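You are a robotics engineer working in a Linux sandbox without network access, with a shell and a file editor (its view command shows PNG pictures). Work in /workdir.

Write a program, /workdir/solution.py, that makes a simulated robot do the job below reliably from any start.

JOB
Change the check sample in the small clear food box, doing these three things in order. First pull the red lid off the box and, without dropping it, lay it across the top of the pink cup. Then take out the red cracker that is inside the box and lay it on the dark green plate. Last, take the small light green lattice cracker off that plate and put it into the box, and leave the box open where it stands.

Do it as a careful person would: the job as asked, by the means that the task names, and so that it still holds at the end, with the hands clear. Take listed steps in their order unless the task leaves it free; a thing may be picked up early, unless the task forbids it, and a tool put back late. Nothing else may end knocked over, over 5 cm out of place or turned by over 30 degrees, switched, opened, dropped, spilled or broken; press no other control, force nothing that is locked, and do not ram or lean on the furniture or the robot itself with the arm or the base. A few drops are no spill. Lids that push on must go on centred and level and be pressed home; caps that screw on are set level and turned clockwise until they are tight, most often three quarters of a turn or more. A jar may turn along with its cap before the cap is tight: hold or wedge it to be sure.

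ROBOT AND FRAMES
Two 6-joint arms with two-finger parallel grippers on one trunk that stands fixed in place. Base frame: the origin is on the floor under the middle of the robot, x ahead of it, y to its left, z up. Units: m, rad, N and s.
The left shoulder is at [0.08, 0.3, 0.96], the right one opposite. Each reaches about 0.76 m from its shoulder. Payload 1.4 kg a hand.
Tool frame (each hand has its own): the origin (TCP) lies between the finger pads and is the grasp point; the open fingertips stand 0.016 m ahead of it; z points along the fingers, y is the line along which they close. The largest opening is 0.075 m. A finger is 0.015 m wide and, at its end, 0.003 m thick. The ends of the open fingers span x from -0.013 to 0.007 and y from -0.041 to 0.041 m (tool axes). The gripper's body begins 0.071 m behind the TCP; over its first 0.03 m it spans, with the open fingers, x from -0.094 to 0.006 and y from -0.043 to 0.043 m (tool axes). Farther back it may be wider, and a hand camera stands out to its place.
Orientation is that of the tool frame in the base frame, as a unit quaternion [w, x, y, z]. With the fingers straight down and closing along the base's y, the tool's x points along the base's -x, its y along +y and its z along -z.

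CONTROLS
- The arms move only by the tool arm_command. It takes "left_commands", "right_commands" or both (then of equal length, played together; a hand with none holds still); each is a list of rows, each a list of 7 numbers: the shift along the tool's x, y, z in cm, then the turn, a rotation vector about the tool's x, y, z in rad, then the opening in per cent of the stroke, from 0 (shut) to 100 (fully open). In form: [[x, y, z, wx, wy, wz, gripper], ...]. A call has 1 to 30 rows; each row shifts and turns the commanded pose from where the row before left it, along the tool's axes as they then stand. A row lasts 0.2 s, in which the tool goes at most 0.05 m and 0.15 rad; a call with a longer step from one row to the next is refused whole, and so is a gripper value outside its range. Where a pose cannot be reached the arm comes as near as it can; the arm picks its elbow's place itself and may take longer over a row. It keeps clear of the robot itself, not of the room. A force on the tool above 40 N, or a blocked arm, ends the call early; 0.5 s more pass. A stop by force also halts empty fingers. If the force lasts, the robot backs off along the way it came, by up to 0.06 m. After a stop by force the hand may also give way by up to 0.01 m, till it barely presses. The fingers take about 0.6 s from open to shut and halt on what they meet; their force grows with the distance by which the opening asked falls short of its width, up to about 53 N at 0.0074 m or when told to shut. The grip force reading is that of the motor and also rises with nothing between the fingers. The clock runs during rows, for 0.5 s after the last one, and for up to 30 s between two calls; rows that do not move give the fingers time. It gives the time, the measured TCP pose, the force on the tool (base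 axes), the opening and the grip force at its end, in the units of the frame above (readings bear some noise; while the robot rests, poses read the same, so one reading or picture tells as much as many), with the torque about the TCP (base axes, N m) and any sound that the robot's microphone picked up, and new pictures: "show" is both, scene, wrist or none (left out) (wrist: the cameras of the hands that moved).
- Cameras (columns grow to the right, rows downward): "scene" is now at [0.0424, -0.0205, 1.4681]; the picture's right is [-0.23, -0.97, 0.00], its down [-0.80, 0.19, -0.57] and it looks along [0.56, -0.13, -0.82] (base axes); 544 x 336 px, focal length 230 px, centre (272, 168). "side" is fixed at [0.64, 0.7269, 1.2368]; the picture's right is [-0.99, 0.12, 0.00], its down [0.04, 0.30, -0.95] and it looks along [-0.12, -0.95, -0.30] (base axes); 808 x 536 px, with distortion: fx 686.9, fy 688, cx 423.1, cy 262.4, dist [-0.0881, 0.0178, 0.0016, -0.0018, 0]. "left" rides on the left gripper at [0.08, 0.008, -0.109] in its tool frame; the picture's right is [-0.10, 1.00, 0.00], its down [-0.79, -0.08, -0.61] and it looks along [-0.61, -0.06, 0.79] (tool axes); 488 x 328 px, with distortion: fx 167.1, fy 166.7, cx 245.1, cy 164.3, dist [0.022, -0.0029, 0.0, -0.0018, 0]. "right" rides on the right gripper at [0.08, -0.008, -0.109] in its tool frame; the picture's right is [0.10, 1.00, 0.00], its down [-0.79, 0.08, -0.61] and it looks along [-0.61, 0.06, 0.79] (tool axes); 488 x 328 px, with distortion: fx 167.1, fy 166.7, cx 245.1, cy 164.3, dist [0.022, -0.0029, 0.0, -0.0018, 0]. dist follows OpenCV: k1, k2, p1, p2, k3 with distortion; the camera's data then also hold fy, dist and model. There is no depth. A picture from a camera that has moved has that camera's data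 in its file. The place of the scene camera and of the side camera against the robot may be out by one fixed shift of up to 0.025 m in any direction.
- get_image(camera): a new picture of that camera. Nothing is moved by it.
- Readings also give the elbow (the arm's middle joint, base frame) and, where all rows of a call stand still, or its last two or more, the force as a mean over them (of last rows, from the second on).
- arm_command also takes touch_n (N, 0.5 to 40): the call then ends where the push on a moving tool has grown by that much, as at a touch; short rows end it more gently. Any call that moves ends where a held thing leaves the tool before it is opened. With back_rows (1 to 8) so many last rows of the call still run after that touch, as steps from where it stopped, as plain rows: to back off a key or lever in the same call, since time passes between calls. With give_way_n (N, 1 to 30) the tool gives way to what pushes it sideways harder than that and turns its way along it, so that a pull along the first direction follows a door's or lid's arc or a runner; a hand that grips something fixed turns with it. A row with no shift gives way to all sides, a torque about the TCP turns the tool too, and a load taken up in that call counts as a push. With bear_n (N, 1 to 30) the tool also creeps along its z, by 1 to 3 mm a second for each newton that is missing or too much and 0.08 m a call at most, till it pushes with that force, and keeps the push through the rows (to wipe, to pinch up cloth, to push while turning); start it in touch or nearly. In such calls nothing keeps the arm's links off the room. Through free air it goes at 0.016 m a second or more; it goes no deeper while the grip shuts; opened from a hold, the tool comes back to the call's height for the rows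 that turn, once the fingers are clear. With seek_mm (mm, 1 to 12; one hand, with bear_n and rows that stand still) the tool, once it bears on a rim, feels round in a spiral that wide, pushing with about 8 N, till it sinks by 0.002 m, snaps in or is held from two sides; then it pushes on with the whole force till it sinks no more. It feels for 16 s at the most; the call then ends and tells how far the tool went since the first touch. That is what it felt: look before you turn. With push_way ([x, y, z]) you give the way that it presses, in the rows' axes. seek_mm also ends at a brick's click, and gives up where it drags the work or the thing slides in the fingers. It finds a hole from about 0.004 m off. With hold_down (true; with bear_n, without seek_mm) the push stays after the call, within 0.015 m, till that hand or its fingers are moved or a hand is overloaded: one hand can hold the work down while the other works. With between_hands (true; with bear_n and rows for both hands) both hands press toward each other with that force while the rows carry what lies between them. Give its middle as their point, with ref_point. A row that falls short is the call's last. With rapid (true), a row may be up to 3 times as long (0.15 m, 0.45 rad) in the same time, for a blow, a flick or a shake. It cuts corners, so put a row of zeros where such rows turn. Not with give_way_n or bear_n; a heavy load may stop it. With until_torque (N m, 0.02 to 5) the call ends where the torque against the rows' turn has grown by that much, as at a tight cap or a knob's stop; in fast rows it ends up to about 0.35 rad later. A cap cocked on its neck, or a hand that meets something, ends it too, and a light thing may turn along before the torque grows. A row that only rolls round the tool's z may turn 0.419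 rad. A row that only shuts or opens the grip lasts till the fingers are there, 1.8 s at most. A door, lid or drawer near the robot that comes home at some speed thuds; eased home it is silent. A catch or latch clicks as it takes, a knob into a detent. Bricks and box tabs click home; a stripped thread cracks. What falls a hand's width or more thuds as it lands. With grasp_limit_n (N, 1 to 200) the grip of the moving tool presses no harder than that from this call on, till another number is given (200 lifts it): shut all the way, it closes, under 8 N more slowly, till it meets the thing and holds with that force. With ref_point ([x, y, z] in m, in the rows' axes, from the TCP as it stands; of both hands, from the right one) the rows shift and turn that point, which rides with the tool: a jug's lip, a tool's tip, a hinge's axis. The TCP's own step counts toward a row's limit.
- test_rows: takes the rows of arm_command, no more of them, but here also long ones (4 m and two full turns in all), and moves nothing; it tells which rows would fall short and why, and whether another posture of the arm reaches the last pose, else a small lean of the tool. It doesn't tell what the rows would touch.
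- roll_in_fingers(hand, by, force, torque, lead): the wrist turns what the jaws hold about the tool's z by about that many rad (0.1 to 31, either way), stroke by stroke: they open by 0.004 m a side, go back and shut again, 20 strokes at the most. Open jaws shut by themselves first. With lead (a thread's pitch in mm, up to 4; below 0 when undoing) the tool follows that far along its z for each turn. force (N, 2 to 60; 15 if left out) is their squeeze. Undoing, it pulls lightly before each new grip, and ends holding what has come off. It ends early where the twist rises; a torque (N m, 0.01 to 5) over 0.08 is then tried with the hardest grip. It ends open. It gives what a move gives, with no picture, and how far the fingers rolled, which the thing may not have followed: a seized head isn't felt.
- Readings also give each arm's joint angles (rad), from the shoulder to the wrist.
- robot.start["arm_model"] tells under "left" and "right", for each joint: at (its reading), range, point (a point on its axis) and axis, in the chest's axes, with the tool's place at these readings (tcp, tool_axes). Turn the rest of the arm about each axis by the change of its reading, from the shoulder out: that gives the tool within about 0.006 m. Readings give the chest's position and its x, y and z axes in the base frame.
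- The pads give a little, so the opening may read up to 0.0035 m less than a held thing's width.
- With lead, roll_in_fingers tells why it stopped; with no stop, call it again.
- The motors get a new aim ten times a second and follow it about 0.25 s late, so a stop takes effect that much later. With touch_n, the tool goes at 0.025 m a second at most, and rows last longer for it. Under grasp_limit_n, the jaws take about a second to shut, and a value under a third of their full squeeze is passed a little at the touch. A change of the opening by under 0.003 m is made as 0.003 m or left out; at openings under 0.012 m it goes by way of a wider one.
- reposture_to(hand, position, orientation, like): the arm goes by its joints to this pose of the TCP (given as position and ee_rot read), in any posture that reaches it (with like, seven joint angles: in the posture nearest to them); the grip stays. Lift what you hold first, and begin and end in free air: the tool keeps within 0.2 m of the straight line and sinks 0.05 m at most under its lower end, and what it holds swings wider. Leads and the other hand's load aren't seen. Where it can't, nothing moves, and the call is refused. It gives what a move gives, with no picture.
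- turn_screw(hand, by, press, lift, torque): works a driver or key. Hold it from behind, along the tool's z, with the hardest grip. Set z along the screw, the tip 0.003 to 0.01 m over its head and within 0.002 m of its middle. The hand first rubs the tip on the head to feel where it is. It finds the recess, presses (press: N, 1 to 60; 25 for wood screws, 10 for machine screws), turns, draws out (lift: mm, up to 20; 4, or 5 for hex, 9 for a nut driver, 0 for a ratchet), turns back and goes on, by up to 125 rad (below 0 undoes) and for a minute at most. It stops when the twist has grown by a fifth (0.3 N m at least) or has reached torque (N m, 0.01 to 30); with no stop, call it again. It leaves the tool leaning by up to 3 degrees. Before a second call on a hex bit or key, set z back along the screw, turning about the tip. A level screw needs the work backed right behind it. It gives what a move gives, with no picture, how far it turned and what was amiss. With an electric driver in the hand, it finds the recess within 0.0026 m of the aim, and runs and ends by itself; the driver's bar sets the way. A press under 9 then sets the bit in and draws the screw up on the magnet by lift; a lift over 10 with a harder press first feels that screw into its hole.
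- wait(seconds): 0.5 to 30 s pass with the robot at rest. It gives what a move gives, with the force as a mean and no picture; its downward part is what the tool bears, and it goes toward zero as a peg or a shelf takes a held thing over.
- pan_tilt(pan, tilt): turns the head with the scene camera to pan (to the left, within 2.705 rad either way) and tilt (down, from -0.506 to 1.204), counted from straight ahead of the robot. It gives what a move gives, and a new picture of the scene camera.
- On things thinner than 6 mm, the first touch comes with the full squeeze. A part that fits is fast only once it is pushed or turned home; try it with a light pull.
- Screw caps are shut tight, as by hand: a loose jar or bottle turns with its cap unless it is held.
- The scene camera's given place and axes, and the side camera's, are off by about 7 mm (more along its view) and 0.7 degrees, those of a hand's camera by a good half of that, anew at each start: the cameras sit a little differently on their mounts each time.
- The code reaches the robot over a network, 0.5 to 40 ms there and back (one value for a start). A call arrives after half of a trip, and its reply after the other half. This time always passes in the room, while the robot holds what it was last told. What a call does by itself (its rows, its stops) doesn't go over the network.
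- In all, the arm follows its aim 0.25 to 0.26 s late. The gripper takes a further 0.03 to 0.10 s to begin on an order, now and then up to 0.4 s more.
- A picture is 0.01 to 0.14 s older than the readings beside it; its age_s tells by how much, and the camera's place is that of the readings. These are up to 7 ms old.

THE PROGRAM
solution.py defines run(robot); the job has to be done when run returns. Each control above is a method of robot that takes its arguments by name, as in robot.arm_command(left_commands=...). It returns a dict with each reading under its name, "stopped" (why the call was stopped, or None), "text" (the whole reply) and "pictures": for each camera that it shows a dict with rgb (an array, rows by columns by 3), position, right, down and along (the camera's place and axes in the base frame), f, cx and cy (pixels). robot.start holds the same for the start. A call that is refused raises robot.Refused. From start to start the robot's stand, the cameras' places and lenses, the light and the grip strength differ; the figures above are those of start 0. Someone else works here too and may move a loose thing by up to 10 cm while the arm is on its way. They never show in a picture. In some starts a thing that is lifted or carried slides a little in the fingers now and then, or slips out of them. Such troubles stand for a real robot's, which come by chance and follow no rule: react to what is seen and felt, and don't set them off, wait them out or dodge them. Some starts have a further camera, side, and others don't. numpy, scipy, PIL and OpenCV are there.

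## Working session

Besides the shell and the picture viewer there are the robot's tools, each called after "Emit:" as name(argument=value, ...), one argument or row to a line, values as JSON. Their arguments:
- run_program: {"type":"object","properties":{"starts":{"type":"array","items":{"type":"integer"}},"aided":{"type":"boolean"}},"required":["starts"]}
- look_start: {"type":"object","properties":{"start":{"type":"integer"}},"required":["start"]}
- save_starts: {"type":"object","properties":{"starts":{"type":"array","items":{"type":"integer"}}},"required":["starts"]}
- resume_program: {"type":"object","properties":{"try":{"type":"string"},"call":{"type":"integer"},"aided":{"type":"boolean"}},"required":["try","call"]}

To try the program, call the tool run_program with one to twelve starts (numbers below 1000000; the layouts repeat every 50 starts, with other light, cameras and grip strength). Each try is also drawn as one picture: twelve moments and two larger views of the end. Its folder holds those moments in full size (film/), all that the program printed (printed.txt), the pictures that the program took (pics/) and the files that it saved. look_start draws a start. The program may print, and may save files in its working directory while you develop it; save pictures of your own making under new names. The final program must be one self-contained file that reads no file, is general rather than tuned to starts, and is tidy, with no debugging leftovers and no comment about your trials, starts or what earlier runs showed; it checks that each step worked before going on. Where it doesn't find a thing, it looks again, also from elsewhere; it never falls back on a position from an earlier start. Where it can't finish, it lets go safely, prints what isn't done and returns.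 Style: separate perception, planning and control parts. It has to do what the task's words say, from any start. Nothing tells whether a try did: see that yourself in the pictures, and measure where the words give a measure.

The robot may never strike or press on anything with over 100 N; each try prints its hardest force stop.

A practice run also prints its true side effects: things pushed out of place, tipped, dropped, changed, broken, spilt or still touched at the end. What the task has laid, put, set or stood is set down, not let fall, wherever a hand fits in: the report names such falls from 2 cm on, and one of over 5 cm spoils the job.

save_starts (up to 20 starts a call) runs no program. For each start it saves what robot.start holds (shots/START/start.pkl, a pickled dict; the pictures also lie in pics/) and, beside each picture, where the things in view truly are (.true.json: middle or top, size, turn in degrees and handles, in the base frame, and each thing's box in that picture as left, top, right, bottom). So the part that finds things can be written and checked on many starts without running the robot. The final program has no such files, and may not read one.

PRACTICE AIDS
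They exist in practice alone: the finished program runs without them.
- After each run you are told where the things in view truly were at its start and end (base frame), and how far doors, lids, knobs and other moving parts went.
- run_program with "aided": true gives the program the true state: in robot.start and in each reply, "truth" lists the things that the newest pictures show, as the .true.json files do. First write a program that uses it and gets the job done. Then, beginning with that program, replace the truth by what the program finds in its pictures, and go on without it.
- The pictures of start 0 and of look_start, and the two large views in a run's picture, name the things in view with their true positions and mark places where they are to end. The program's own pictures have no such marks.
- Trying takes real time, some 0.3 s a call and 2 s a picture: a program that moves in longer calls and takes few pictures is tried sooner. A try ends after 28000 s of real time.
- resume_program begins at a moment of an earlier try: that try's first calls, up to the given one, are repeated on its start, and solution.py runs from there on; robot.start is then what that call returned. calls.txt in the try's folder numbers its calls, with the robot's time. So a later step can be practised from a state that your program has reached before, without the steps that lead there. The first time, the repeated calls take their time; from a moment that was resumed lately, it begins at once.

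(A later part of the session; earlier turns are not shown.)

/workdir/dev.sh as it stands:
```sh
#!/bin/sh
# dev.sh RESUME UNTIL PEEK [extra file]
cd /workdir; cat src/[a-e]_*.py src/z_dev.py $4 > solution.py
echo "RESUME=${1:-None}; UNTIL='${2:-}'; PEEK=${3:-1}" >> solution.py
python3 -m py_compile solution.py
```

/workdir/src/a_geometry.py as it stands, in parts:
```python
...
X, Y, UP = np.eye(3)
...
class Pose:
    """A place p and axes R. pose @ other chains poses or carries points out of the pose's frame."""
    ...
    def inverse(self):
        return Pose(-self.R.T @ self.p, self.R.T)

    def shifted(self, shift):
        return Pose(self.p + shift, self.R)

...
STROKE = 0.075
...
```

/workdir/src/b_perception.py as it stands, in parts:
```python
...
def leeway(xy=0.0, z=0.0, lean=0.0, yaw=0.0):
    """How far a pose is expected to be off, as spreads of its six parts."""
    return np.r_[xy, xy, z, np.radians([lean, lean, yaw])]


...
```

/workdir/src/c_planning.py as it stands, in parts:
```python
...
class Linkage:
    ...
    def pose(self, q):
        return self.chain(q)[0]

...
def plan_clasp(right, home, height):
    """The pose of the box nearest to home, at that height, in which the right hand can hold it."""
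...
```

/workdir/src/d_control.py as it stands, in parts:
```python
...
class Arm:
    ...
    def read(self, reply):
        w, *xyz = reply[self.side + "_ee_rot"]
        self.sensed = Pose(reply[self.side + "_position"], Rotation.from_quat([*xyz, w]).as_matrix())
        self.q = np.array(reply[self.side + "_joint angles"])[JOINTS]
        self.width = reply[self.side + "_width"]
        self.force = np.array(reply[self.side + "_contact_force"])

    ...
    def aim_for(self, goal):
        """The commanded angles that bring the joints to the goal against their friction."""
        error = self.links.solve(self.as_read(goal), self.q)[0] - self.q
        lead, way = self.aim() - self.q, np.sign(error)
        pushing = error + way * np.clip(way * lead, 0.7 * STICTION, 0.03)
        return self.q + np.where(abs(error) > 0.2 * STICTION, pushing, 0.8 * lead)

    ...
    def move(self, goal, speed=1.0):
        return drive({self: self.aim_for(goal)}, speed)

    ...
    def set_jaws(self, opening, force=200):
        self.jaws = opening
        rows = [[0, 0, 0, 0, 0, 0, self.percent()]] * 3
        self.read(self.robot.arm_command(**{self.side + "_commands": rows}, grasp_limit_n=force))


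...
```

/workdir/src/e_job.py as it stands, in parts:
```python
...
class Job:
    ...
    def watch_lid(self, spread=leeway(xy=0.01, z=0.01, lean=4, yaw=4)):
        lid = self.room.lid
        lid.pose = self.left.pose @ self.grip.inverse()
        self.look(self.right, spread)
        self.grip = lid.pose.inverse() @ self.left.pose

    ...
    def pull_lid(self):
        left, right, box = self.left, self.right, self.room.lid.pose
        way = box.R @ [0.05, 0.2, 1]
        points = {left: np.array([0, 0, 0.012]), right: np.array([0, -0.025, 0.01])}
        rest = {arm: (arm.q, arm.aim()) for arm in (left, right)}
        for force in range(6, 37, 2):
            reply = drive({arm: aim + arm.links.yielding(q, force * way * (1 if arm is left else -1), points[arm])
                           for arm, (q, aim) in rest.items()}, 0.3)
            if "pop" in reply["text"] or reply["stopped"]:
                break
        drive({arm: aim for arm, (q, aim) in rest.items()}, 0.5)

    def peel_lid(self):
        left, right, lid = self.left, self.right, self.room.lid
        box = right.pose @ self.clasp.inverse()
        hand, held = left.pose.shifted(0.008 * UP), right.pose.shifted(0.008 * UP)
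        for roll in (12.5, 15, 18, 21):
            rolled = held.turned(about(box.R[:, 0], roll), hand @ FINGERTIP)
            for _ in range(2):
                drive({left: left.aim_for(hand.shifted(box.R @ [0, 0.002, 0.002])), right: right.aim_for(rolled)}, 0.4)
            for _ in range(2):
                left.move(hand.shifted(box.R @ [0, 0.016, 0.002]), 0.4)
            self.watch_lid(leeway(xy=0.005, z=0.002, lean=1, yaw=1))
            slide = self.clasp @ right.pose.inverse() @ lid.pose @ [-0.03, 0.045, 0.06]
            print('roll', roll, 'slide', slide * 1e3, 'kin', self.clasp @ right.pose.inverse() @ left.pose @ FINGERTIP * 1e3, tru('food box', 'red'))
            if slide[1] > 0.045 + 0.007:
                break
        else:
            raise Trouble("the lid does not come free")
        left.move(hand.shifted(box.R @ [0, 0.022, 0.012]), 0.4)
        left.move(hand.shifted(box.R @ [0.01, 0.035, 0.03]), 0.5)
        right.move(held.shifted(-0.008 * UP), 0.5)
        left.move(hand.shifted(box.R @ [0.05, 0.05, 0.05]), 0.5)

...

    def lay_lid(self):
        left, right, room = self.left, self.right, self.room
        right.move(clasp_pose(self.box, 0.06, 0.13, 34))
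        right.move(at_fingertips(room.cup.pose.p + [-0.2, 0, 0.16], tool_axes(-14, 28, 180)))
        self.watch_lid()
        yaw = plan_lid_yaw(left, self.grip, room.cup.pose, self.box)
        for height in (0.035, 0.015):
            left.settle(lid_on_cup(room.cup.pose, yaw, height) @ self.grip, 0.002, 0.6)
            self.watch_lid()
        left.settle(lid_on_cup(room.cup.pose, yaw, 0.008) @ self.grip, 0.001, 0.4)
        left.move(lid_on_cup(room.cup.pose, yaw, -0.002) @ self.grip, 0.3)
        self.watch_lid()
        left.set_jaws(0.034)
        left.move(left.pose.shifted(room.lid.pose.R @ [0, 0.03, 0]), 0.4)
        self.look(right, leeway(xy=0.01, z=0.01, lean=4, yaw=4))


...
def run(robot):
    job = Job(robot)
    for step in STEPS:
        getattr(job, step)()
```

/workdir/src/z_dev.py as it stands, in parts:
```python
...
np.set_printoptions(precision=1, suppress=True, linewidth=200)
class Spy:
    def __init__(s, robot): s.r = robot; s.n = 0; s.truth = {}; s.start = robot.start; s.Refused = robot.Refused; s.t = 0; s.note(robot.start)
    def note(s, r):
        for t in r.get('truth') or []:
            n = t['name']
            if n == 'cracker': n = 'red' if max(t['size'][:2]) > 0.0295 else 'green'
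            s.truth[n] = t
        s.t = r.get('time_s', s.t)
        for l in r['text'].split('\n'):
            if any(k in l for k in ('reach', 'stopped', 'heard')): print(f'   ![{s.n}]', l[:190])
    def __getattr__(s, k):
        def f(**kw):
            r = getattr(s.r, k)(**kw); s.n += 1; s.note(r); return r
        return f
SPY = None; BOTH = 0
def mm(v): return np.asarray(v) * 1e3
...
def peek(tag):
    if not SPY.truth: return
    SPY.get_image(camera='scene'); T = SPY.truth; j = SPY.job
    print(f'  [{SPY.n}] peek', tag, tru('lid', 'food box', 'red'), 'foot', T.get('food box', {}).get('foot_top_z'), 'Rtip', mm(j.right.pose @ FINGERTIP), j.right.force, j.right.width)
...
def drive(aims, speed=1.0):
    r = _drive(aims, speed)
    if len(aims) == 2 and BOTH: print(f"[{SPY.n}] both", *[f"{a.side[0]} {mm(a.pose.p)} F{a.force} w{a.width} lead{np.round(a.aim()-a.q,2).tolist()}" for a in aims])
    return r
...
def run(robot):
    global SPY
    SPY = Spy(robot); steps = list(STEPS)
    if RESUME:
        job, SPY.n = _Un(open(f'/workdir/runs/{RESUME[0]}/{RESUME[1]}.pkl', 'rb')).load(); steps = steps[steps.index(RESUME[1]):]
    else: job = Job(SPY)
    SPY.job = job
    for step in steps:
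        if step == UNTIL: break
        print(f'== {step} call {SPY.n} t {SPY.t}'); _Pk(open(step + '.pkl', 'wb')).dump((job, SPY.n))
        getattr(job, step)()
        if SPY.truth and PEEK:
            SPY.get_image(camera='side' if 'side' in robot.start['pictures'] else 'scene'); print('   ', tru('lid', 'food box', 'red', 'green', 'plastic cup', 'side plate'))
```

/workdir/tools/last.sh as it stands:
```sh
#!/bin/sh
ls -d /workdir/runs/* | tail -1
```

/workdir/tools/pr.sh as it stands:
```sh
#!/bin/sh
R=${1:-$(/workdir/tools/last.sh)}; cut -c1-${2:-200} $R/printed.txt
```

Emit:
resume_program(
  try="040_start6",
  call=51,
  aided=true,
)

```text
start 6: the program ran to its end; ended at 69 s after 29 calls; force stops 0; side effects: food box/cap is still touched; picture: runs/044_start6/film.png
truly, at the start (base frame, m): food box middle [0.5, 0.03, 0.83], turned 0.0 degrees; cracker middle [0.5, 0.03, 0.812], turned -90.0 degrees; side plate middle [0.51, -0.18, 0.81], turned -90.0 degrees; cracker middle [0.51, -0.18, 0.814], turned -90.0 degrees; marker pen middle [0.63, -0.351, 0.808], turned -90.0 degrees; lid middle [0.5, 0.03, 0.859], turned 0.0 degrees; marker cap middle [0.682, -0.351, 0.809], turned -90.0 degrees; top right chest drawer middle [0.554, -0.194, 0.644], slid to 0.0 (shut 0.0, open 0.343); top left chest drawer middle [0.554, 0.194, 0.644], slid to 0.0 (shut 0.0, open 0.343); dial middle [0.71, -0.3, 0.848], turned to 0.0 degrees (shut 0.0, open 355.0); kitchen timer middle [0.71, -0.3, 0.817], turned -90.0 degrees; plastic cup middle [0.66, -0.05, 0.85], turned -90.0 degrees; tumbler middle [0.78, 0.33, 0.846], turned -90.0 degrees; dish cloth middle [0.582, 0.638, 0.801], its own corners [[0.478, 0.747, 0.801], [0.472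, 0.54, 0.801], [0.681, 0.533, 0.801], [0.686, 0.74, 0.802]], 100% lying open
truly, at the end (base frame, m): food box middle [0.501, 0.03, 0.83], turned -14.0 degrees; cracker middle [0.502, 0.027, 0.812], turned -104.0 degrees; side plate middle [0.51, -0.18, 0.81], turned -90.0 degrees; cracker middle [0.51, -0.18, 0.814], turned -90.0 degrees; lid middle [0.505, 0.043, 0.88], turned -14.0 degrees; plastic cup middle [0.66, -0.05, 0.85], turned -90.0 degrees; top left chest drawer middle [0.554, 0.194, 0.644], slid to 0.0 (shut 0.0, open 0.343); top right chest drawer middle [0.554, -0.194, 0.644], slid to 0.0 (shut 0.0, open 0.343); tumbler middle [0.78, 0.33, 0.846], turned -90.0 degrees; marker pen middle [0.63, -0.351, 0.808], turned -90.0 degrees; middle left chest drawer middle [0.554, 0.194, 0.419], slid to 0.0 (shut 0.0, open 0.343)
truly, parts that move: top right chest drawer slides from 0 (shut) to 343 (open) mm: 0 at the start, 0 to 0 on the way, 0 at the end; top left chest drawer slides from 0 (shut) to 343 (open) mm: 0 at the start, 0 to 0 on the way, 0 at the end; dial turns from 0 (shut) to 355 (open) degrees: 0 at the start, 0 to 0 on the way, 0 at the end; middle left chest drawer slides from 0 (shut) to 343 (open) mm: 0 at the start, 0 to 0 on the way, 0 at the end
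== peel_lid call 51 t 50.2
[58] look r err [  5.2 -10.6  -2.9] [-1.3  3.1  0.8] seen lp lid [500.9  44.1 916.2] y-14.4 t1.5 tip [-39.5 -18.9 -16.2] lid*[505  43 906] y-15 t2
== set_box_back call 58 t 58.6
[61] look r err [  5.1 -10.4  -3.5] [-1.6  3.1  1.2] seen lp lid [502.4  42.5 898.7] y-13.8 t1.1 tip [-39.9 -16.   -9.7] lid*[506  43 890] y-14 t2
rel [-0.7 15.  14. ]
[64] look r err [  5.3 -11.   -4.3] [-1.8  3.1  1.1] seen lp lid [502.2  42.5 888.5] y-13.5 t0.5 tip [-40.6 -13.1  -7.4] lid*[507  43 880] y-13 t1
rel [-0.3 12.7 11.4]
  [65] peek down lid*[507  43 880] y-13 t1 food box*[504  31 840] y-13 t2 red*[505  29 822] y-103 t2 foot [0.807, 0.874] Rtip [460.2  39.6 821.3] [-0.5 -1.6  3.1] 0.0732
[67] jaws r 0.075
  [68] peek open lid*[507  43 880] y-13 t1 food box*[505  31 833] y-14 t2 red*[505  29 815] y-104 t2 foot [0.799, 0.866] Rtip [460.   39.6 821.2] [-2.1 -6.   2.6] 0.075
  [70] peek back 5 [-4.7  1.3  3.3] lid*[507  43 880] y-13 t1 food box*[502  29 833] y-14 t2 red*[502  27 815] y-104 t2 foot [0.799, 0.866] Rtip [456.9  39.5 822.2] [ 2.9  2.5 -3.4] 0.075
  [73] peek back 10 [-4.7  1.3  3.3] lid*[505  43 880] y-14 t1 food box*[501  30 830] y-14 t0 red*[502  27 812] y-104 t0 foot [0.8, 0.861] Rtip [448.7  42.3 820.4] [ 3.1  5.7 -1.8] 0.075
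  [76] peek back 15 [-4.7  1.3  3.3] lid*[505  43 880] y-14 t1 food box*[501  30 830] y-14 t0 red*[502  27 812] y-104 t0 foot [0.8, 0.861] Rtip [444.7  42.8 820.5] [ 1.4  1.7 -1.6] 0.075
  [79] peek back 25 [-4.7  1.3  3.3] lid*[505  43 880] y-14 t1 food box*[501  30 830] y-14 t0 red*[502  27 812] y-104 t0 foot [0.8, 0.861] Rtip [435.8  43.9 823. ] [ 2.6  4.4 -2.1] 0.075
```

```bash
cd /workdir && python3 - <<'E'
p='src/e_job.py'; s=open(p).read()
a=s.index("        left.move(hand.shifted(box.R @ [0, 0.022, 0.012]), 0.4)"); b=s.index("    def lay_lid(self):")
s=s[:a]+'''        left.move(hand.shifted(box.R @ [0, 0.017, 0.015]), 0.4)
        right.move(held, 0.5)
        self.watch_lid(leeway(xy=0.005, z=0.002, lean=1, yaw=1))

    def set_box_back(self):
        left, right, lid = self.left, self.right, self.room.lid
        self.box = plan_clasp(right, self.home, 0)
        for height, gap in ((0.02, 0.014), (0.007, 0.012)):
            box = self.box.shifted(height * UP)
            for _ in range(2):
                drive({left: left.aim_for(box @ Pose([0, 0.014, gap]) @ self.grip), right: right.aim_for(box @ self.clasp)}, 0.4)
            self.watch_lid(leeway(xy=0.005, z=0.002, lean=1, yaw=1))
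        peek('down')
        right.set_jaws(STROKE)
        held = right.pose
        right.move(held.shifted(self.box.R @ [-0.02, 0, 0.001]), 0.3)
        peek('back')
        right.move(held.shifted(self.box.R @ [-0.06, 0, 0.03]), 0.5)
        left.move(left.pose.shifted(self.box.R @ [0, 0.003, 0.025]), 0.4)
        left.move(left.pose.shifted(self.box.R @ [0.02, 0.01, 0.04]), 0.5)

'''+s[b:]
s=s.replace("""            if "pop" in reply["text"] or reply["stopped"]:
""","""            print('pull', force, left.force, right.force, left.width, right.width, mm(right.pose.inverse() @ left.pose.p))
            if "pop" in reply["text"] or reply["stopped"]:
                say('pop' if "pop" in reply["text"] else reply["stopped"], force)
""")
open(p,'w').write(s)
p='src/z_dev.py'; s=open(p).read()
s=s.replace("class Spy:","""say = print
def print(*a):
    with open('log.txt', 'a') as f: say(*a, file=f)
class Spy:""")
s=s.replace("        getattr(job, step)()\n","""        try: getattr(job, step)()
        except Trouble as e: say('TROUBLE', step, e); print('TROUBLE', e); peek('end'); break
""")
s=s.replace("SPY.get_image(camera='side' if 'side' in robot.start['pictures'] else 'scene'); print","SPY.get_image(camera='scene'); 'side' in robot.start['pictures'] and SPY.get_image(camera='side'); print")
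open(p,'w').write(s)
E
sed -i 's/printed.txt/log.txt/' tools/pr.sh; ./dev.sh None '' 1
```

```text
(no output)
```

Emit:
run_program(
  starts=[0,1,2,3,4,5],
  aided=true,
)

```text
start 0: the program ran to its end; ended at 93 s after 103 calls; force stops 0; side effects: none; picture: runs/045_start0/film.png
truly, at the start (base frame, m): food box middle [0.5, 0.03, 0.83], turned 0.0 degrees; cracker middle [0.5, 0.03, 0.812], turned -90.0 degrees; side plate middle [0.51, -0.18, 0.81], turned -90.0 degrees; cracker middle [0.51, -0.18, 0.814], turned -90.0 degrees; marker pen middle [0.63, -0.351, 0.808], turned -90.0 degrees; lid middle [0.5, 0.03, 0.859], turned 0.0 degrees; marker cap middle [0.682, -0.351, 0.809], turned -90.0 degrees; top left chest drawer middle [0.554, 0.194, 0.644], slid to 0.0 (shut 0.0, open 0.343); top right chest drawer middle [0.554, -0.194, 0.644], slid to 0.0 (shut 0.0, open 0.343); dial middle [0.71, -0.3, 0.848], turned to 0.0 degrees (shut 0.0, open 355.0); kitchen timer middle [0.71, -0.3, 0.817], turned -90.0 degrees; plastic cup middle [0.66, -0.05, 0.85], turned -90.0 degrees; tumbler middle [0.78, 0.33, 0.846], turned -90.0 degrees; dish cloth middle [0.582, 0.638, 0.801], its own corners [[0.478, 0.747, 0.801], [0.472, 0.54, 0.801], [0.681, 0.533, 0.801], [0.686, 0.74, 0.802]], 100% lying open
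truly, at the end (base frame, m): food box middle [0.497, 0.027, 0.83], turned -15.0 degrees; cracker middle [0.503, 0.034, 0.812], turned -105.0 degrees; side plate middle [0.51, -0.18, 0.81], turned -90.0 degrees; cracker middle [0.51, -0.18, 0.814], turned -90.0 degrees; lid middle [0.662, -0.051, 0.898], turned 13.0 degrees; plastic cup middle [0.66, -0.05, 0.85], turned -90.0 degrees; top left chest drawer middle [0.554, 0.194, 0.644], slid to 0.0 (shut 0.0, open 0.343); top right chest drawer middle [0.554, -0.194, 0.644], slid to 0.0 (shut 0.0, open 0.343); dial middle [0.71, -0.3, 0.848], turned to 0.0 degrees (shut 0.0, open 355.0); tumbler middle [0.78, 0.33, 0.846], turned -90.0 degrees; kitchen timer middle [0.71, -0.3, 0.817], turned -90.0 degrees; marker pen middle [0.63, -0.351, 0.808], turned -90.0 degrees; marker cap middle [0.682, -0.351, 0.809], turned -90.0 degrees
truly, parts that move: top left chest drawer slides from 0 (shut) to 343 (open) mm: 0 at the start, 0 to 0 on the way, 0 at the end; top right chest drawer slides from 0 (shut) to 343 (open) mm: 0 at the start, 0 to 0 on the way, 0 at the end; dial turns from 0 (shut) to 355 (open) degrees: 0 at the start, 0 to 0 on the way, 0 at the end; middle left chest drawer slides from 0 (shut) to 343 (open) mm: 0 at the start, 0 to 0 on the way, 0 at the end
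pop 10

start 1: the program ran to its end; ended at 136 s after 139 calls; force stops 0; side effects: food box was pushed out of place; food box is still touched; picture: runs/045_start1/film.png
truly, at the start (base frame, m): food box middle [0.45, 0.13, 0.83], turned 0.0 degrees; cracker middle [0.45, 0.13, 0.812], turned -90.0 degrees; side plate middle [0.46, -0.08, 0.81], turned -90.0 degrees; cracker middle [0.46, -0.08, 0.814], turned -90.0 degrees; lid middle [0.45, 0.13, 0.859], turned 0.0 degrees; marker pen middle [0.58, -0.251, 0.808], turned -90.0 degrees; marker cap middle [0.632, -0.251, 0.809], turned -90.0 degrees; top left chest drawer middle [0.504, 0.294, 0.644], slid to 0.0 (shut 0.0, open 0.343); dial middle [0.66, -0.2, 0.848], turned to 0.0 degrees (shut 0.0, open 355.0); kitchen timer middle [0.66, -0.2, 0.817], turned -90.0 degrees; plastic cup middle [0.61, 0.05, 0.85], turned -90.0 degrees; top right chest drawer middle [0.504, -0.094, 0.644], slid to 0.0 (shut 0.0, open 0.343); tumbler middle [0.73, 0.43, 0.846], turned -90.0 degrees
truly, at the end (base frame, m): food box middle [0.461, 0.128, 0.847], turned -4.0 degrees; cracker middle [0.463, 0.13, 0.829], turned -93.0 degrees; side plate middle [0.46, -0.08, 0.81], turned -90.0 degrees; cracker middle [0.46, -0.08, 0.814], turned -90.0 degrees; lid middle [0.458, 0.124, 0.876], turned -4.0 degrees; plastic cup middle [0.61, 0.05, 0.85], turned -90.0 degrees; top left chest drawer middle [0.504, 0.294, 0.644], slid to 0.0 (shut 0.0, open 0.343); top right chest drawer middle [0.504, -0.094, 0.644], slid to 0.0 (shut 0.0, open 0.343); tumbler middle [0.73, 0.43, 0.846], turned -90.0 degrees; marker pen middle [0.58, -0.251, 0.808], turned -90.0 degrees; kitchen timer middle [0.66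, -0.2, 0.817], turned -90.0 degrees; dial middle [0.66, -0.2, 0.848], turned to 0.0 degrees (shut 0.0, open 355.0)
truly, parts that move: top left chest drawer slides from 0 (shut) to 343 (open) mm: 0 at the start, 0 to 0 on the way, 0 at the end; dial turns from 0 (shut) to 355 (open) degrees: 0 at the start, 0 to 0 on the way, 0 at the end; top right chest drawer slides from 0 (shut) to 343 (open) mm: 0 at the start, 0 to 0 on the way, 0 at the end; middle left chest drawer slides from 0 (shut) to 343 (open) mm: 0 at the start, 0 to 0 on the way, 0 at the end
stopped in row 9 (right hand): the arm was blocked (hand on something outside); the commanded pose is now the measured one 12
TROUBLE peel_lid the lid does not come free

start 2: the program ran to its end; ended at 94 s after 103 calls; force stops 0; side effects: none; picture: runs/045_start2/film.png
truly, at the start (base frame, m): food box middle [0.5, 0.08, 0.83], turned 0.0 degrees; cracker middle [0.5, 0.08, 0.812], turned -90.0 degrees; side plate middle [0.51, -0.13, 0.81], turned -90.0 degrees; cracker middle [0.51, -0.13, 0.814], turned -90.0 degrees; marker pen middle [0.63, -0.301, 0.808], turned -90.0 degrees; lid middle [0.5, 0.08, 0.859], turned 0.0 degrees; marker cap middle [0.682, -0.301, 0.809], turned -90.0 degrees; top left chest drawer middle [0.554, 0.244, 0.644], slid to 0.0 (shut 0.0, open 0.343); dial middle [0.71, -0.25, 0.848], turned to 0.0 degrees (shut 0.0, open 355.0); kitchen timer middle [0.71, -0.25, 0.817], turned -90.0 degrees; top right chest drawer middle [0.554, -0.144, 0.644], slid to 0.0 (shut 0.0, open 0.343); tumbler middle [0.78, 0.38, 0.846], turned -90.0 degrees; plastic cup middle [0.66, 0.0, 0.85], turned -90.0 degrees; dish cloth middle [0.582, 0.688, 0.801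], its own corners [[0.478, 0.797, 0.801], [0.472, 0.59, 0.801], [0.681, 0.583, 0.801], [0.686, 0.79, 0.802]], 100% lying open
truly, at the end (base frame, m): food box middle [0.499, 0.074, 0.83], turned -9.0 degrees; cracker middle [0.5, 0.073, 0.812], turned -99.0 degrees; side plate middle [0.51, -0.13, 0.81], turned -90.0 degrees; cracker middle [0.51, -0.13, 0.814], turned -90.0 degrees; lid middle [0.658, -0.001, 0.898], turned 11.0 degrees; plastic cup middle [0.66, 0.0, 0.85], turned -90.0 degrees; top left chest drawer middle [0.554, 0.244, 0.644], slid to 0.0 (shut 0.0, open 0.343); top right chest drawer middle [0.554, -0.144, 0.644], slid to 0.0 (shut 0.0, open 0.343); dial middle [0.71, -0.25, 0.848], turned to 0.0 degrees (shut 0.0, open 355.0); kitchen timer middle [0.71, -0.25, 0.817], turned -90.0 degrees; tumbler middle [0.78, 0.38, 0.846], turned -90.0 degrees; marker pen middle [0.63, -0.301, 0.808], turned -90.0 degrees; marker cap middle [0.682, -0.301, 0.809], turned -90.0 degrees
truly, parts that move: top left chest drawer slides from 0 (shut) to 343 (open) mm: 0 at the start, 0 to 0 on the way, 0 at the end; dial turns from 0 (shut) to 355 (open) degrees: 0 at the start, 0 to 0 on the way, 0 at the end; top right chest drawer slides from 0 (shut) to 343 (open) mm: 0 at the start, 0 to 0 on the way, 0 at the end; middle left chest drawer slides from 0 (shut) to 343 (open) mm: 0 at the start, 0 to 0 on the way, 0 at the end
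pop 12

start 3: the program ran to its end; ended at 176 s after 190 calls; force stops 0; side effects: food box tipped; food box was pushed out of place; picture: runs/045_start3/film.png
truly, at the start (base frame, m): food box middle [0.4, 0.08, 0.83], turned 0.0 degrees; cracker middle [0.4, 0.08, 0.812], turned -90.0 degrees; side plate middle [0.41, -0.13, 0.81], turned -90.0 degrees; cracker middle [0.41, -0.13, 0.814], turned -90.0 degrees; marker pen middle [0.53, -0.301, 0.808], turned -90.0 degrees; marker cap middle [0.582, -0.301, 0.809], turned -90.0 degrees; lid middle [0.4, 0.08, 0.859], turned 0.0 degrees; dial middle [0.61, -0.25, 0.848], turned to 0.0 degrees (shut 0.0, open 355.0); kitchen timer middle [0.61, -0.25, 0.817], turned -90.0 degrees; top left chest drawer middle [0.454, 0.244, 0.644], slid to 0.0 (shut 0.0, open 0.343); top right chest drawer middle [0.454, -0.144, 0.644], slid to 0.0 (shut 0.0, open 0.343); tumbler middle [0.68, 0.38, 0.846], turned -90.0 degrees; plastic cup middle [0.56, 0.0, 0.85], turned -90.0 degrees; dish cloth middle [0.482, 0.688, 0.801], its own corners [[0.378, 0.797, 0.801], [0.372, 0.59, 0.801], [0.581, 0.583, 0.801], [0.586, 0.79, 0.802]], 100% lying open
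truly, at the end (base frame, m): food box middle [0.452, 0.038, 0.837], turned 143.0 degrees; cracker middle [0.412, 0.037, 0.819], turned -172.0 degrees; side plate middle [0.41, -0.13, 0.81], turned -90.0 degrees; cracker middle [0.41, -0.13, 0.814], turned -90.0 degrees; plastic cup middle [0.58, 0.011, 0.85], turned -91.0 degrees; lid middle [0.452, 0.038, 0.808], turned 143.0 degrees; top left chest drawer middle [0.454, 0.244, 0.644], slid to 0.0 (shut 0.0, open 0.343); tumbler middle [0.68, 0.38, 0.846], turned -90.0 degrees; top right chest drawer middle [0.454, -0.144, 0.644], slid to 0.0 (shut 0.0, open 0.343); dial middle [0.61, -0.25, 0.848], turned to 0.0 degrees (shut 0.0, open 355.0); marker pen middle [0.53, -0.301, 0.808], turned -90.0 degrees; kitchen timer middle [0.61, -0.25, 0.817], turned -90.0 degrees; marker cap middle [0.582, -0.301, 0.809], turned -90.0 degrees
truly, parts that move: dial turns from 0 (shut) to 355 (open) degrees: 0 at the start, 0 to 0 on the way, 0 at the end; top left chest drawer slides from 0 (shut) to 343 (open) mm: 0 at the start, 0 to 0 on the way, 0 at the end; top right chest drawer slides from 0 (shut) to 343 (open) mm: 0 at the start, 0 to 0 on the way, 0 at the end; middle left chest drawer slides from 0 (shut) to 343 (open) mm: 0 at the start, 0 to 0 on the way, 0 at the end

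start 4: the program ran to its end; ended at 90 s after 95 calls; force stops 0; side effects: food box tipped; food box was pushed out of place; food box is still touched; picture: runs/045_start4/film.png
truly, at the start (base frame, m): food box middle [0.45, 0.03, 0.83], turned 0.0 degrees; cracker middle [0.45, 0.03, 0.812], turned -90.0 degrees; side plate middle [0.46, -0.18, 0.81], turned -90.0 degrees; cracker middle [0.46, -0.18, 0.814], turned -90.0 degrees; marker pen middle [0.58, -0.351, 0.808], turned -90.0 degrees; marker cap middle [0.632, -0.351, 0.809], turned -90.0 degrees; dial middle [0.66, -0.3, 0.848], turned to 0.0 degrees (shut 0.0, open 355.0); kitchen timer middle [0.66, -0.3, 0.817], turned -90.0 degrees; lid middle [0.45, 0.03, 0.859], turned 0.0 degrees; top right chest drawer middle [0.504, -0.194, 0.644], slid to 0.0 (shut 0.0, open 0.343); top left chest drawer middle [0.504, 0.194, 0.644], slid to 0.0 (shut 0.0, open 0.343); plastic cup middle [0.61, -0.05, 0.85], turned -90.0 degrees; tumbler middle [0.73, 0.33, 0.846], turned -90.0 degrees; dish cloth middle [0.532, 0.638, 0.801], its own corners [[0.428, 0.747, 0.801], [0.422, 0.54, 0.801], [0.631, 0.533, 0.801], [0.636, 0.74, 0.802]], 100% lying open
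truly, at the end (base frame, m): food box middle [0.419, -0.049, 0.926], turned 128.0 degrees; cracker middle [0.482, 0.032, 0.808], turned 128.0 degrees; side plate middle [0.46, -0.18, 0.81], turned -90.0 degrees; cracker middle [0.46, -0.18, 0.814], turned -90.0 degrees; lid middle [0.585, -0.049, 0.898], turned 10.0 degrees; plastic cup middle [0.61, -0.05, 0.85], turned -90.0 degrees; top left chest drawer middle [0.504, 0.194, 0.644], slid to 0.0 (shut 0.0, open 0.343); top right chest drawer middle [0.504, -0.194, 0.644], slid to 0.0 (shut 0.0, open 0.343); dial middle [0.66, -0.3, 0.848], turned to 0.0 degrees (shut 0.0, open 355.0); kitchen timer middle [0.66, -0.3, 0.817], turned -90.0 degrees; tumbler middle [0.73, 0.33, 0.846], turned -90.0 degrees; marker pen middle [0.58, -0.351, 0.808], turned -90.0 degrees; marker cap middle [0.632, -0.351, 0.809], turned -90.0 degrees
truly, parts that move: dial turns from 0 (shut) to 355 (open) degrees: 0 at the start, 0 to 0 on the way, 0 at the end; top right chest drawer slides from 0 (shut) to 343 (open) mm: 0 at the start, 0 to 0 on the way, 0 at the end; top left chest drawer slides from 0 (shut) to 343 (open) mm: 0 at the start, 0 to 0 on the way, 0 at the end; middle left chest drawer slides from 0 (shut) to 343 (open) mm: 0 at the start, 0 to 0 on the way, 0 at the end
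pop 8

start 5: the program ran to its end; ended at 92 s after 102 calls; force stops 0; side effects: none; picture: runs/045_start5/film.png
truly, at the start (base frame, m): food box middle [0.45, 0.08, 0.83], turned 0.0 degrees; cracker middle [0.45, 0.08, 0.812], turned -90.0 degrees; side plate middle [0.46, -0.13, 0.81], turned -90.0 degrees; cracker middle [0.46, -0.13, 0.814], turned -90.0 degrees; marker pen middle [0.58, -0.301, 0.808], turned -90.0 degrees; lid middle [0.45, 0.08, 0.859], turned 0.0 degrees; marker cap middle [0.632, -0.301, 0.809], turned -90.0 degrees; dial middle [0.66, -0.25, 0.848], turned to 0.0 degrees (shut 0.0, open 355.0); top left chest drawer middle [0.504, 0.244, 0.644], slid to 0.0 (shut 0.0, open 0.343); kitchen timer middle [0.66, -0.25, 0.817], turned -90.0 degrees; top right chest drawer middle [0.504, -0.144, 0.644], slid to 0.0 (shut 0.0, open 0.343); tumbler middle [0.73, 0.38, 0.846], turned -90.0 degrees; plastic cup middle [0.61, 0.0, 0.85], turned -90.0 degrees; dish cloth middle [0.532, 0.688, 0.801], its own corners [[0.428, 0.797, 0.801], [0.422, 0.59, 0.801], [0.631, 0.583, 0.801], [0.636, 0.79, 0.802]], 100% lying open
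truly, at the end (base frame, m): food box middle [0.447, 0.079, 0.83], turned -6.0 degrees; cracker middle [0.448, 0.074, 0.812], turned -96.0 degrees; side plate middle [0.46, -0.13, 0.81], turned -90.0 degrees; cracker middle [0.46, -0.13, 0.814], turned -90.0 degrees; lid middle [0.609, -0.001, 0.898], turned 10.0 degrees; plastic cup middle [0.61, 0.0, 0.85], turned -90.0 degrees; top left chest drawer middle [0.504, 0.244, 0.644], slid to 0.0 (shut 0.0, open 0.343); top right chest drawer middle [0.504, -0.144, 0.644], slid to 0.0 (shut 0.0, open 0.343); dial middle [0.66, -0.25, 0.848], turned to 0.0 degrees (shut 0.0, open 355.0); kitchen timer middle [0.66, -0.25, 0.817], turned -90.0 degrees; tumbler middle [0.73, 0.38, 0.846], turned -90.0 degrees; marker pen middle [0.58, -0.301, 0.808], turned -90.0 degrees; marker cap middle [0.632, -0.301, 0.809], turned -90.0 degrees
truly, parts that move: dial turns from 0 (shut) to 355 (open) degrees: 0 at the start, 0 to 0 on the way, 0 at the end; top left chest drawer slides from 0 (shut) to 343 (open) mm: 0 at the start, 0 to 0 on the way, 0 at the end; top right chest drawer slides from 0 (shut) to 343 (open) mm: 0 at the start, 0 to 0 on the way, 0 at the end; middle left chest drawer slides from 0 (shut) to 343 (open) mm: 0 at the start, 0 to 0 on the way, 0 at the end
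pop 8
```

```bash
cd /workdir && tools/pr.sh runs/045_start1 190 | head -62
```

```text
== find_things call 0 t 0.0
    lid*[450 130 859] y0 t0 food box*[450 130 830] y0 t0 red*[450 130 812] y-90 t0 green*[460 -80 814] y-90 t0 plastic cup*[610  50 850] y-90 t0 side plate*[460 -80 810] y-90 t0
== take_up_box call 2 t 0.0
[6] look r err [-6.   2.2 16. ] [-1.1 -1.6  1.3] seen clp lid [448.8 130.3 869.3] y0.3 t0.0 tip [-93.1  36.2 148.6] lid*[450 130 859] y0 t0
[8] look l err [-12.7  -6.2  -0.2] [ 2.5  0.3 -1.6] seen clp lid [452.4 128.9 859.7] y0.3 t0.0 tip [-76.5 104.6 156.7] lid*[450 130 859] y0 t0
   ![9] left hand out of reach, approached as far as the arm can: row 12 (row 12: the arm would meet the other arm; short by 0.006 m and 0.0 rad)
   ![10] left hand out of reach, approached as far as the arm can: row 2 (row 2: the arm would meet the other arm; short by 0.005 m and 0.0 rad)
   ![11] left hand out of reach, approached as far as the arm can: row 2 (row 2: the arm would meet the other arm; short by 0.005 m and 0.0 rad)
   ![12] left hand out of reach, approached as far as the arm can: row 2 (row 2: the arm would meet the other arm; short by 0.005 m and 0.0 rad)
   ![13] left hand out of reach, approached as far as the arm can: row 2 (row 2: the arm would meet the other arm; short by 0.004 m and 0.0 rad)
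   ![14] left hand out of reach, approached as far as the arm can: row 2 (row 2: the arm would meet the other arm; short by 0.005 m and 0.0 rad)
   ![15] left hand out of reach, approached as far as the arm can: row 2 (row 2: the arm would meet the other arm; short by 0.004 m and 0.0 rad)
[15] settle l n7 miss [4.2 4.8 0.3] [0.8 0.9 2.2] q [-0.29, 0.89, 2.16, -1.33, 0.06, 1.44]
[16] look r err [-2.4  0.   2.9] [-1.1 -1.6  1.2] seen clp lid [452.3 129.5 859.7] y0.4 t0.0 tip [-93.   34.8 145.2] lid*[450 130 859] y0 t0
      sight None tip [-24.9  85.2  74.5]
[17] look l err [-12.7  -6.1   9.6] [ 2.5  0.3 -1.6] seen clp lid [452.3 129.5 859.7] y0.4 t0.0 tip [-25.   85.2  84.3] lid*[450 130 859] y0 t0
[18] look r err [-2.5 -0.1  2. ] [-1.1 -1.7  1.2] seen clp lid [451.7 129.5 859.7] y0.3 t0.0 tip [-92.5  34.6 144.2] lid*[450 130 859] y0 t0
      sight None tip [-24.5  85.2  84.3]
   ![19] left hand out of reach, approached as far as the arm can: row 1 (row 1: the arm would meet the other arm; short by 0.009 m and 0.017 rad)
   ![20] left hand out of reach, approached as far as the arm can: row 1 (row 1: the arm would meet the other arm; short by 0.009 m and 0.017 rad)
   ![21] left hand out of reach, approached as far as the arm can: row 1 (row 1: the arm would meet the other arm; short by 0.009 m and 0.017 rad)
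   ![22] left hand out of reach, approached as far as the arm can: row 1 (row 1: the arm would meet the other arm; short by 0.009 m and 0.017 rad)
   ![23] left hand out of reach, approached as far as the arm can: row 1 (row 1: the arm would meet the other arm; short by 0.01 m and 0.017 rad)
   ![24] left hand out of reach, approached as far as the arm can: row 1 (row 1: the arm would meet the other arm; short by 0.009 m and 0.017 rad)
   ![25] left hand out of reach, approached as far as the arm can: row 1 (row 1: the arm would meet the other arm; short by 0.009 m and 0.017 rad)
[25] settle l n7 miss [ 4.7 24.  24.8] [0.8 0.9 2.3] q [-0.29, 0.89, 2.16, -1.33, 0.06, 1.44]
[26] look r err [-2.9 -0.2  2.2] [-1.  -1.8  1.2] seen clp lid [452.6 129.4 859.7] y0.4 t0.0 tip [-93.8  34.7 144.5] lid*[450 130 859] y0 t0
      sight [15.8 -1.8  0.3] tip [-9.4 83.2 84.5]
[27] look l err [ 3.1 -8.   9.9] [ 2.5  0.3 -1.6] seen clp lid [452.6 129.4 859.7] y0.4 t0.0 tip [-9.4 83.2 84.5] lid*[450 130 859] y0 t0
[28] look r err [-3.2  0.2  1.7] [-1.1 -2.   1.2] seen clp lid [452.6 129.6 859.7] y0.3 t0.0 tip [-94.2  34.8 144.1] lid*[450 130 859] y0 t0
      sight [-0.3  0.2 -0. ] tip [-9.9 83.2 84.5]
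   ![29] left hand out of reach, approached as far as the arm can: row 1 (row 1: the arm would meet the other arm; short by 0.012 m and 0.017 rad)
   ![30] left hand out of reach, approached as far as the arm can: row 1 (row 1: the arm would meet the other arm; short by 0.013 m and 0.017 rad)
   ![31] left hand out of reach, approached as far as the arm can: row 1 (row 1: the arm would meet the other arm; short by 0.011 m and 0.017 rad)
   ![32] left hand out of reach, approached as far as the arm can: row 1 (row 1: the arm would meet the other arm; short by 0.011 m and 0.017 rad)
   ![33] left hand out of reach, approached as far as the arm can: row 1 (row 1: the arm would meet the other arm; short by 0.012 m and 0.017 rad)
   ![34] left hand out of reach, approached as far as the arm can: row 1 (row 1: the arm would meet the other arm; short by 0.012 m and 0.017 rad)
   ![35] left hand out of reach, approached as far as the arm can: row 1 (row 1: the arm would meet the other arm; short by 0.012 m and 0.017 rad)
[35] settle l n7 miss [19.2 30.2 25.1] [0.8 0.8 2.2] q [-0.29, 0.89, 2.16, -1.33, 0.06, 1.44]
   ![36] left hand out of reach, approached as far as the arm can: row 2 (row 2: the arm would meet the other arm; short by 0.005 m and 0.0 rad)
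   ![37] left hand out of reach, approached as far as the arm can: row 2 (row 2: the arm would meet the other arm; short by 0.005 m and 0.0 rad)
   ![38] left hand out of reach, approached as far as the arm can: row 2 (row 2: the arm would meet the other arm; short by 0.004 m and 0.0 rad)
   ![39] left hand out of reach, approached as far as the arm can: row 2 (row 2: the arm would meet the other arm; short by 0.005 m and 0.0 rad)
   ![40] left hand out of reach, approached as far as the arm can: row 2 (row 2: the arm would meet the other arm; short by 0.005 m and 0.0 rad)
   ![41] left hand out of reach, approached as far as the arm can: row 2 (row 2: the arm would meet the other arm; short by 0.005 m and 0.0 rad)
   ![42] left hand out of reach, approached as far as the arm can: row 2 (row 2: the arm would meet the other arm; short by 0.005 m and 0.0 rad)
[42] settle l n7 miss [19.2 42.9 25. ] [0.7 0.9 2.2] q [-0.29, 0.9, 2.16, -1.33, 0.06, 1.44]
[43] look r err [-3.   0.2  1.3] [-1.2 -2.1  1.2] seen clp lid [452.3 129.6 859.7] y0.1 t0.0 tip [-93.7  34.5 143.6] lid*[450 130 859] y0 t0
   ![44] left hand out of reach, approached as far as the arm can: row 2 (row 2: the arm would meet the other arm; short by 0.005 m and 0.0 rad)
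   ![45] left hand out of reach, approached as far as the arm can: row 2 (row 2: the arm would meet the other arm; short by 0.006 m and 0.0 rad)
   ![46] left hand out of reach, approached as far as the arm can: row 2 (row 2: the arm would meet the other arm; short by 0.005 m and 0.0 rad)
   ![47] left hand out of reach, approached as far as the arm can: row 2 (row 2: the arm would meet the other arm; short by 0.005 m and 0.0 rad)
   ![48] left hand out of reach, approached as far as the arm can: row 2 (row 2: the arm would meet the other arm; short by 0.005 m and 0.0 rad)
   ![49] left hand out of reach, approached as far as the arm can: row 2 (row 2: the arm would meet the other arm; short by 0.005 m and 0.0 rad)
   ![50] left hand out of reach, approached as far as the arm can: row 2 (row 2: the arm would meet the other arm; short by 0.005 m and 0.0 rad)
[50] settle l n7 miss [19.3 45.7 24.8] [0.7 0.9 2.4] q [-0.29, 0.9, 2.16, -1.33, 0.06, 1.44]
[51] look r err [-2.8  0.1  1. ] [-1.2 -2.1  1.2] seen clp lid [452.3 129.6 859.7] y0.2 t0.0 tip [-93.5  34.6 143.4] lid*[450 130 859] y0 t0
   ![52] left hand out of reach, approached as far as the arm can: row 2 (row 2: the arm would meet the other arm; short by 0.004 m and 0.0 rad)
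   ![53] left hand out of reach, approached as far as the arm can: row 2 (row 2: the arm would meet the other arm; short by 0.004 m and 0.0 rad)
   ![54] left hand out of reach, approached as far as the arm can: row 2 (row 2: the arm would meet the other arm; short by 0.005 m and 0.0 rad)
   ![55] left hand out of reach, approached as far as the arm can: row 2 (row 2: the arm would meet the other arm; short by 0.004 m and 0.0 rad)
   ![56] left hand out of reach, approached as far as the arm can: row 2 (row 2: the arm would meet the other arm; short by 0.004 m and 0.0 rad)
```

```bash
cd /workdir && sed -i 's/| head.*//' tools/pr.sh && tools/pr.sh runs/045_start3 170 | grep -v "out of reach" | head -50; grep "out of reach" runs/045_start3/log.txt | cut -c1-150 | awk 'NR%8==1' | head -12
```

```text
== find_things call 0 t 0.0
    lid*[400  80 859] y0 t0 food box*[400  80 830] y0 t0 red*[400  80 812] y-90 t0 green*[ 410 -130  814] y-90 t0 plastic cup*[560   0 850] y-90 t0 side plate*[ 410 -130 
== take_up_box call 2 t 0.0
[6] look r err [-9.8  7.1 -4.8] [-0.9 -0.9 -1.1] seen clp lid [383.4  90.5 859.6] y-0.7 t0.0 tip [-89.4  27.7 125.5] lid*[400  80 859] y0 t0
[8] look l err [-10.8  11.3   9.7] [-2.7  0.1 -0.9] seen clp lid [389.3  86.2 862.4] y-0.7 t0.0 tip [-69.3 121.2 166.6] lid*[400  80 859] y0 t0
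[9] settle l n1 miss [-0.6 -0.1 -1.2] [ 0.2 -0.1  0.3] q [-0.14, 0.69, 2.46, -1.05, 0.17, 1.03]
[10] look r err [-4.5  3.1 -2. ] [-0.9 -1.  -1.1] seen clp lid [389.4  86.2 862.4] y-0.8 t0.0 tip [-90.1  27.8 125.4] lid*[400  80 859] y0 t0
      sight [-2.3  0.8  0.4] tip [-33.   81.7  73.6]
[11] look l err [-13.   12.2   6.3] [-2.7  0.1 -0.9] seen clp lid [389.4  86.2 862.4] y-0.8 t0.0 tip [-32.8  81.7  69.7] lid*[400  80 859] y0 t0
[12] look r err [-4.5  3.1 -2. ] [-0.9 -1.  -1.1] seen clp lid [389.1  86.2 862.4] y-0.8 t0.0 tip [-89.8  27.9 125.4] lid*[400  80 859] y0 t0
      sight [2.1 0.7 0.6] tip [-30.3  82.3  70.3]
[19] settle l n7 miss [ 0.6 15.5  6.9] [0.2 0.2 0.4] q [-0.13, 0.72, 2.46, -1.14, 0.18, 1.09]
[20] look r err [-4.7  3.1 -2. ] [-0.9 -1.  -1.1] seen clp lid [389.2  86.2 862.4] y-0.8 t0.0 tip [-90.1  27.8 125.4] lid*[400  80 859] y0 t0
      sight [-0.8 -0.2  0.4] tip [-30.4  76.2  66.7]
[21] look l err [-11.7  12.4   5.8] [-2.7  0.1 -0.9] seen clp lid [389.2  86.2 862.4] y-0.8 t0.0 tip [-30.5  76.   65.3] lid*[400  80 859] y0 t0
[22] look r err [-4.7  3.1 -2.1] [-0.9 -1.  -1.1] seen clp lid [389.3  86.2 862.4] y-0.8 t0.0 tip [-90.2  27.8 125.3] lid*[400  80 859] y0 t0
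      sight [0.8 0.3 0.5] tip [-29.7  76.4  65.7]
[29] settle l n7 miss [ 0.4 23.2  6.2] [0.2 0.2 0.5] q [-0.12, 0.72, 2.46, -1.14, 0.18, 1.09]
[36] settle l n7 miss [ 0.4 36.1  5.3] [0.1 0.2 0.3] q [-0.12, 0.73, 2.46, -1.14, 0.18, 1.09]
[37] look r err [-4.7  3.3 -2. ] [-0.9 -0.9 -1.1] seen clp lid [389.   86.2 862.4] y-0.8 t0.0 tip [-90.   28.  125.4] lid*[400  80 859] y0 t0
[44] settle l n7 miss [ 0.6 39.   5.2] [0.1 0.3 0.2] q [-0.12, 0.73, 2.46, -1.14, 0.18, 1.09]
[45] look r err [-4.7  3.3 -1.9] [-0.9 -0.9 -1. ] seen clp lid [388.9  86.2 862.4] y-0.8 t0.0 tip [-89.9  28.  125.5] lid*[400  80 859] y0 t0
[52] settle l n7 miss [ 0.6 41.8  5.1] [0.2 0.3 0.2] q [-0.12, 0.73, 2.46, -1.14, 0.18, 1.09]
[53] look r err [-4.8  3.3 -1.9] [-0.9 -0.9 -1. ] seen clp lid [389.   86.2 862.4] y-0.8 t0.0 tip [-90.   28.1 125.5] lid*[400  80 859] y0 t0
[54] jaws l 0.0
[56] settle l n1 miss [-0.7 -0.9  0.7] [ 0.3 -0.4  0.2] q [-0.12, 0.56, 2.37, -0.65, 0.14, 0.86]
[57] look r err [-4.6  3.4 -1.4] [-0.9 -0.8 -1.1] seen clp lid [391.3  86.3 863. ] y-1.3 t1.5 tip [-94.2  27.2 123. ] lid*[400  80 859] y0 t0
    lid*[400  80 859] y0 t0 food box*[400  80 830] y0 t0 red*[400  80 812] y-90 t0 green*[ 410 -130  814] y-90 t0 plastic cup*[560   0 850] y-90 t0 side plate*[ 410 -130 
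== clasp_box call 59 t 50.6
[66] settle r n7 miss [1.2 3.8 5.3] [ 0.  -0.4 -0.3] q [1.39, 0.63, 1.79, 0.53, 2.36, -1.81]
[67] look r err [-7.6  1.8 -1.4] [-1.2 -0.5 -0.8] seen lp lid [391.6  86.2 862.7] y-1.2 t1.4 tip [-102.2    2.2   59.7] lid*[400  80 859] y0 t0
[74] settle r n7 miss [-28.1   3.8  56.5] [-0.1  0.  -0. ] q [1.39, 0.63, 1.79, 0.53, 2.36, -1.82]
[75] look r err [-7.4  1.7 -1.5] [-1.2 -0.5 -0.9] seen lp lid [391.5  86.3 862.6] y-1.1 t1.4 tip [-101.3    3.2   59.8] lid*[400  80 859] y0 t0
[82] settle r n7 miss [-35.1   5.7  54.5] [0.8 0.2 0. ] q [1.37, 0.63, 1.8, 0.48, 2.35, -1.84]
[83] look r err [-6.2  2.  -1.6] [-1.2 -0.5 -1. ] seen lp lid [390.8  86.2 862.6] y-1.1 t1.2 tip [-92.6   5.5  57.8] lid*[400  80 859] y0 t0
[90] settle r n7 miss [-2.2  1.8  4.1] [ 0.3 -0.6  0.2] q [1.25, 0.76, 1.84, 0.19, 2.33, -2.02]
[91] look r err [-7.7  0.6  0.2] [-1.4  0.2 -0.5] seen lp lid [390.3  86.6 862.7] y-1.5 t0.9 tip [-43.6  -0.2  10. ] lid*[402  81 859] y-1 t0
[98] settle r n7 miss [1.5 0.8 4.9] [ 0.2 -1.2 -0.3] q [1.25, 0.79, 1.81, 0.2, 2.36, -2.0]
[99] look r err [-11.5  -0.3   1.5] [-1.4 -0.2  0.2] seen lp lid [392.1  86.6 863. ] y-2.1 t0.8 tip [-44.2  -0.4  10.3] lid*[409  79 859] y-2 t0
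[106] settle r n7 miss [0.2 0.8 6.4] [ 0.1 -1.  -0. ] q [1.24, 0.81, 1.77, 0.24, 2.36, -1.98]
[107] look r err [-14.5  -0.3   1.4] [-1.2 -0.2  0.8] seen lp lid [392.8  86.8 863. ] y-3.0 t0.7 tip [-43.6  -0.   10.7] lid*[411  81 859] y-4 t0
[108] jaws r 0.074
[109] look r err [-14.7  -0.4   1.3] [-1.2 -0.3  0.9] seen lp lid [392.8  86.8 863. ] y-3.0 t0.6 tip [-43.7   0.   10.8] lid*[412  81 859] y-4 t0
    lid*[412  81 859] y-4 t0 food box*[412  81 830] y-4 t0 red*[411  81 812] y-94 t0 green*[ 410 -130  814] y-90 t0 plastic cup*[560   0 850] y-90 t0 side plate*[ 410 -13
== pull_lid call 111 t 96.0
pull 6 [ 1.7  0.6 -0.7] [-3.8 -0.6 11.8] 0.0 0.074 [100.1 -92.5 -43.6]
pull 8 [ 0.1 -0.4 -0.7] [-5.4 -1.4 13.4] 0.0 0.074 [100.6 -92.9 -43.9]
pull 10 [-0.2 -0.4 -2.5] [-6.  -1.1 12.5] 0.0 0.074 [100.6 -92.9 -43.9]
pull 12 [ 1.5 -0.8 -0.5] [-4.3 -1.5 14. ] 0.0 0.074 [100.6 -92.9 -43.9]
pull 14 [ 1.2  0.3 -1.8] [-5.6 -2.2 13.4] 0.0 0.074 [ 99.9 -92.9 -44.3]
   ![5] right hand out of reach, approached as far as the arm can: row 3 (row 3: the arm would meet the other arm; short by 0.004 m and 0.017 rad)
   ![23] left hand out of reach, approached as far as the arm can: row 1 (row 1: the arm would meet the other arm; short by 0.006 m and 0.0 rad)
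   ![31] left hand out of reach, approached as far as the arm can: row 2 (row 2: the arm would meet the other arm; short by 0.007 m and 0.0 rad)
   ![40] left hand out of reach, approached as far as the arm can: row 2 (row 2: the arm would meet the other arm; short by 0.006 m and 0.0 rad)
   ![49] left hand out of reach, approached as far as the arm can: row 2 (row 2: the arm would meet the other arm; short by 0.007 m and 0.0 rad)
   ![64] right hand out of reach, approached as far as the arm can: row 2 (row 2: the arm would meet the robot's body; short by 0.004 m and 0.017 rad)
   ![76] right hand out of reach, approached as far as the arm can: row 1 (row 1: the arm would meet the robot's body; short by 0.011 m and 0.0 rad)
   ![85] right hand out of reach, approached as far as the arm can: row 2 (row 2: the arm would meet the robot's body; short by 0.004 m and 0.0 rad)
   ![116] right hand out of reach, approached as far as the arm can: row 3 (row 3: the arm would meet the robot's body; short by 0.004 m and 0.017 rad
   ![124] right hand out of reach, approached as far as the arm can: row 5 (row 5: the arm would meet the robot's body; short by 0.003 m and 0.017 rad
   ![142] right hand out of reach, approached as far as the arm can: row 2 (row 2: the arm would meet the robot's body; short by 0.006 m and 0.035 rad
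```

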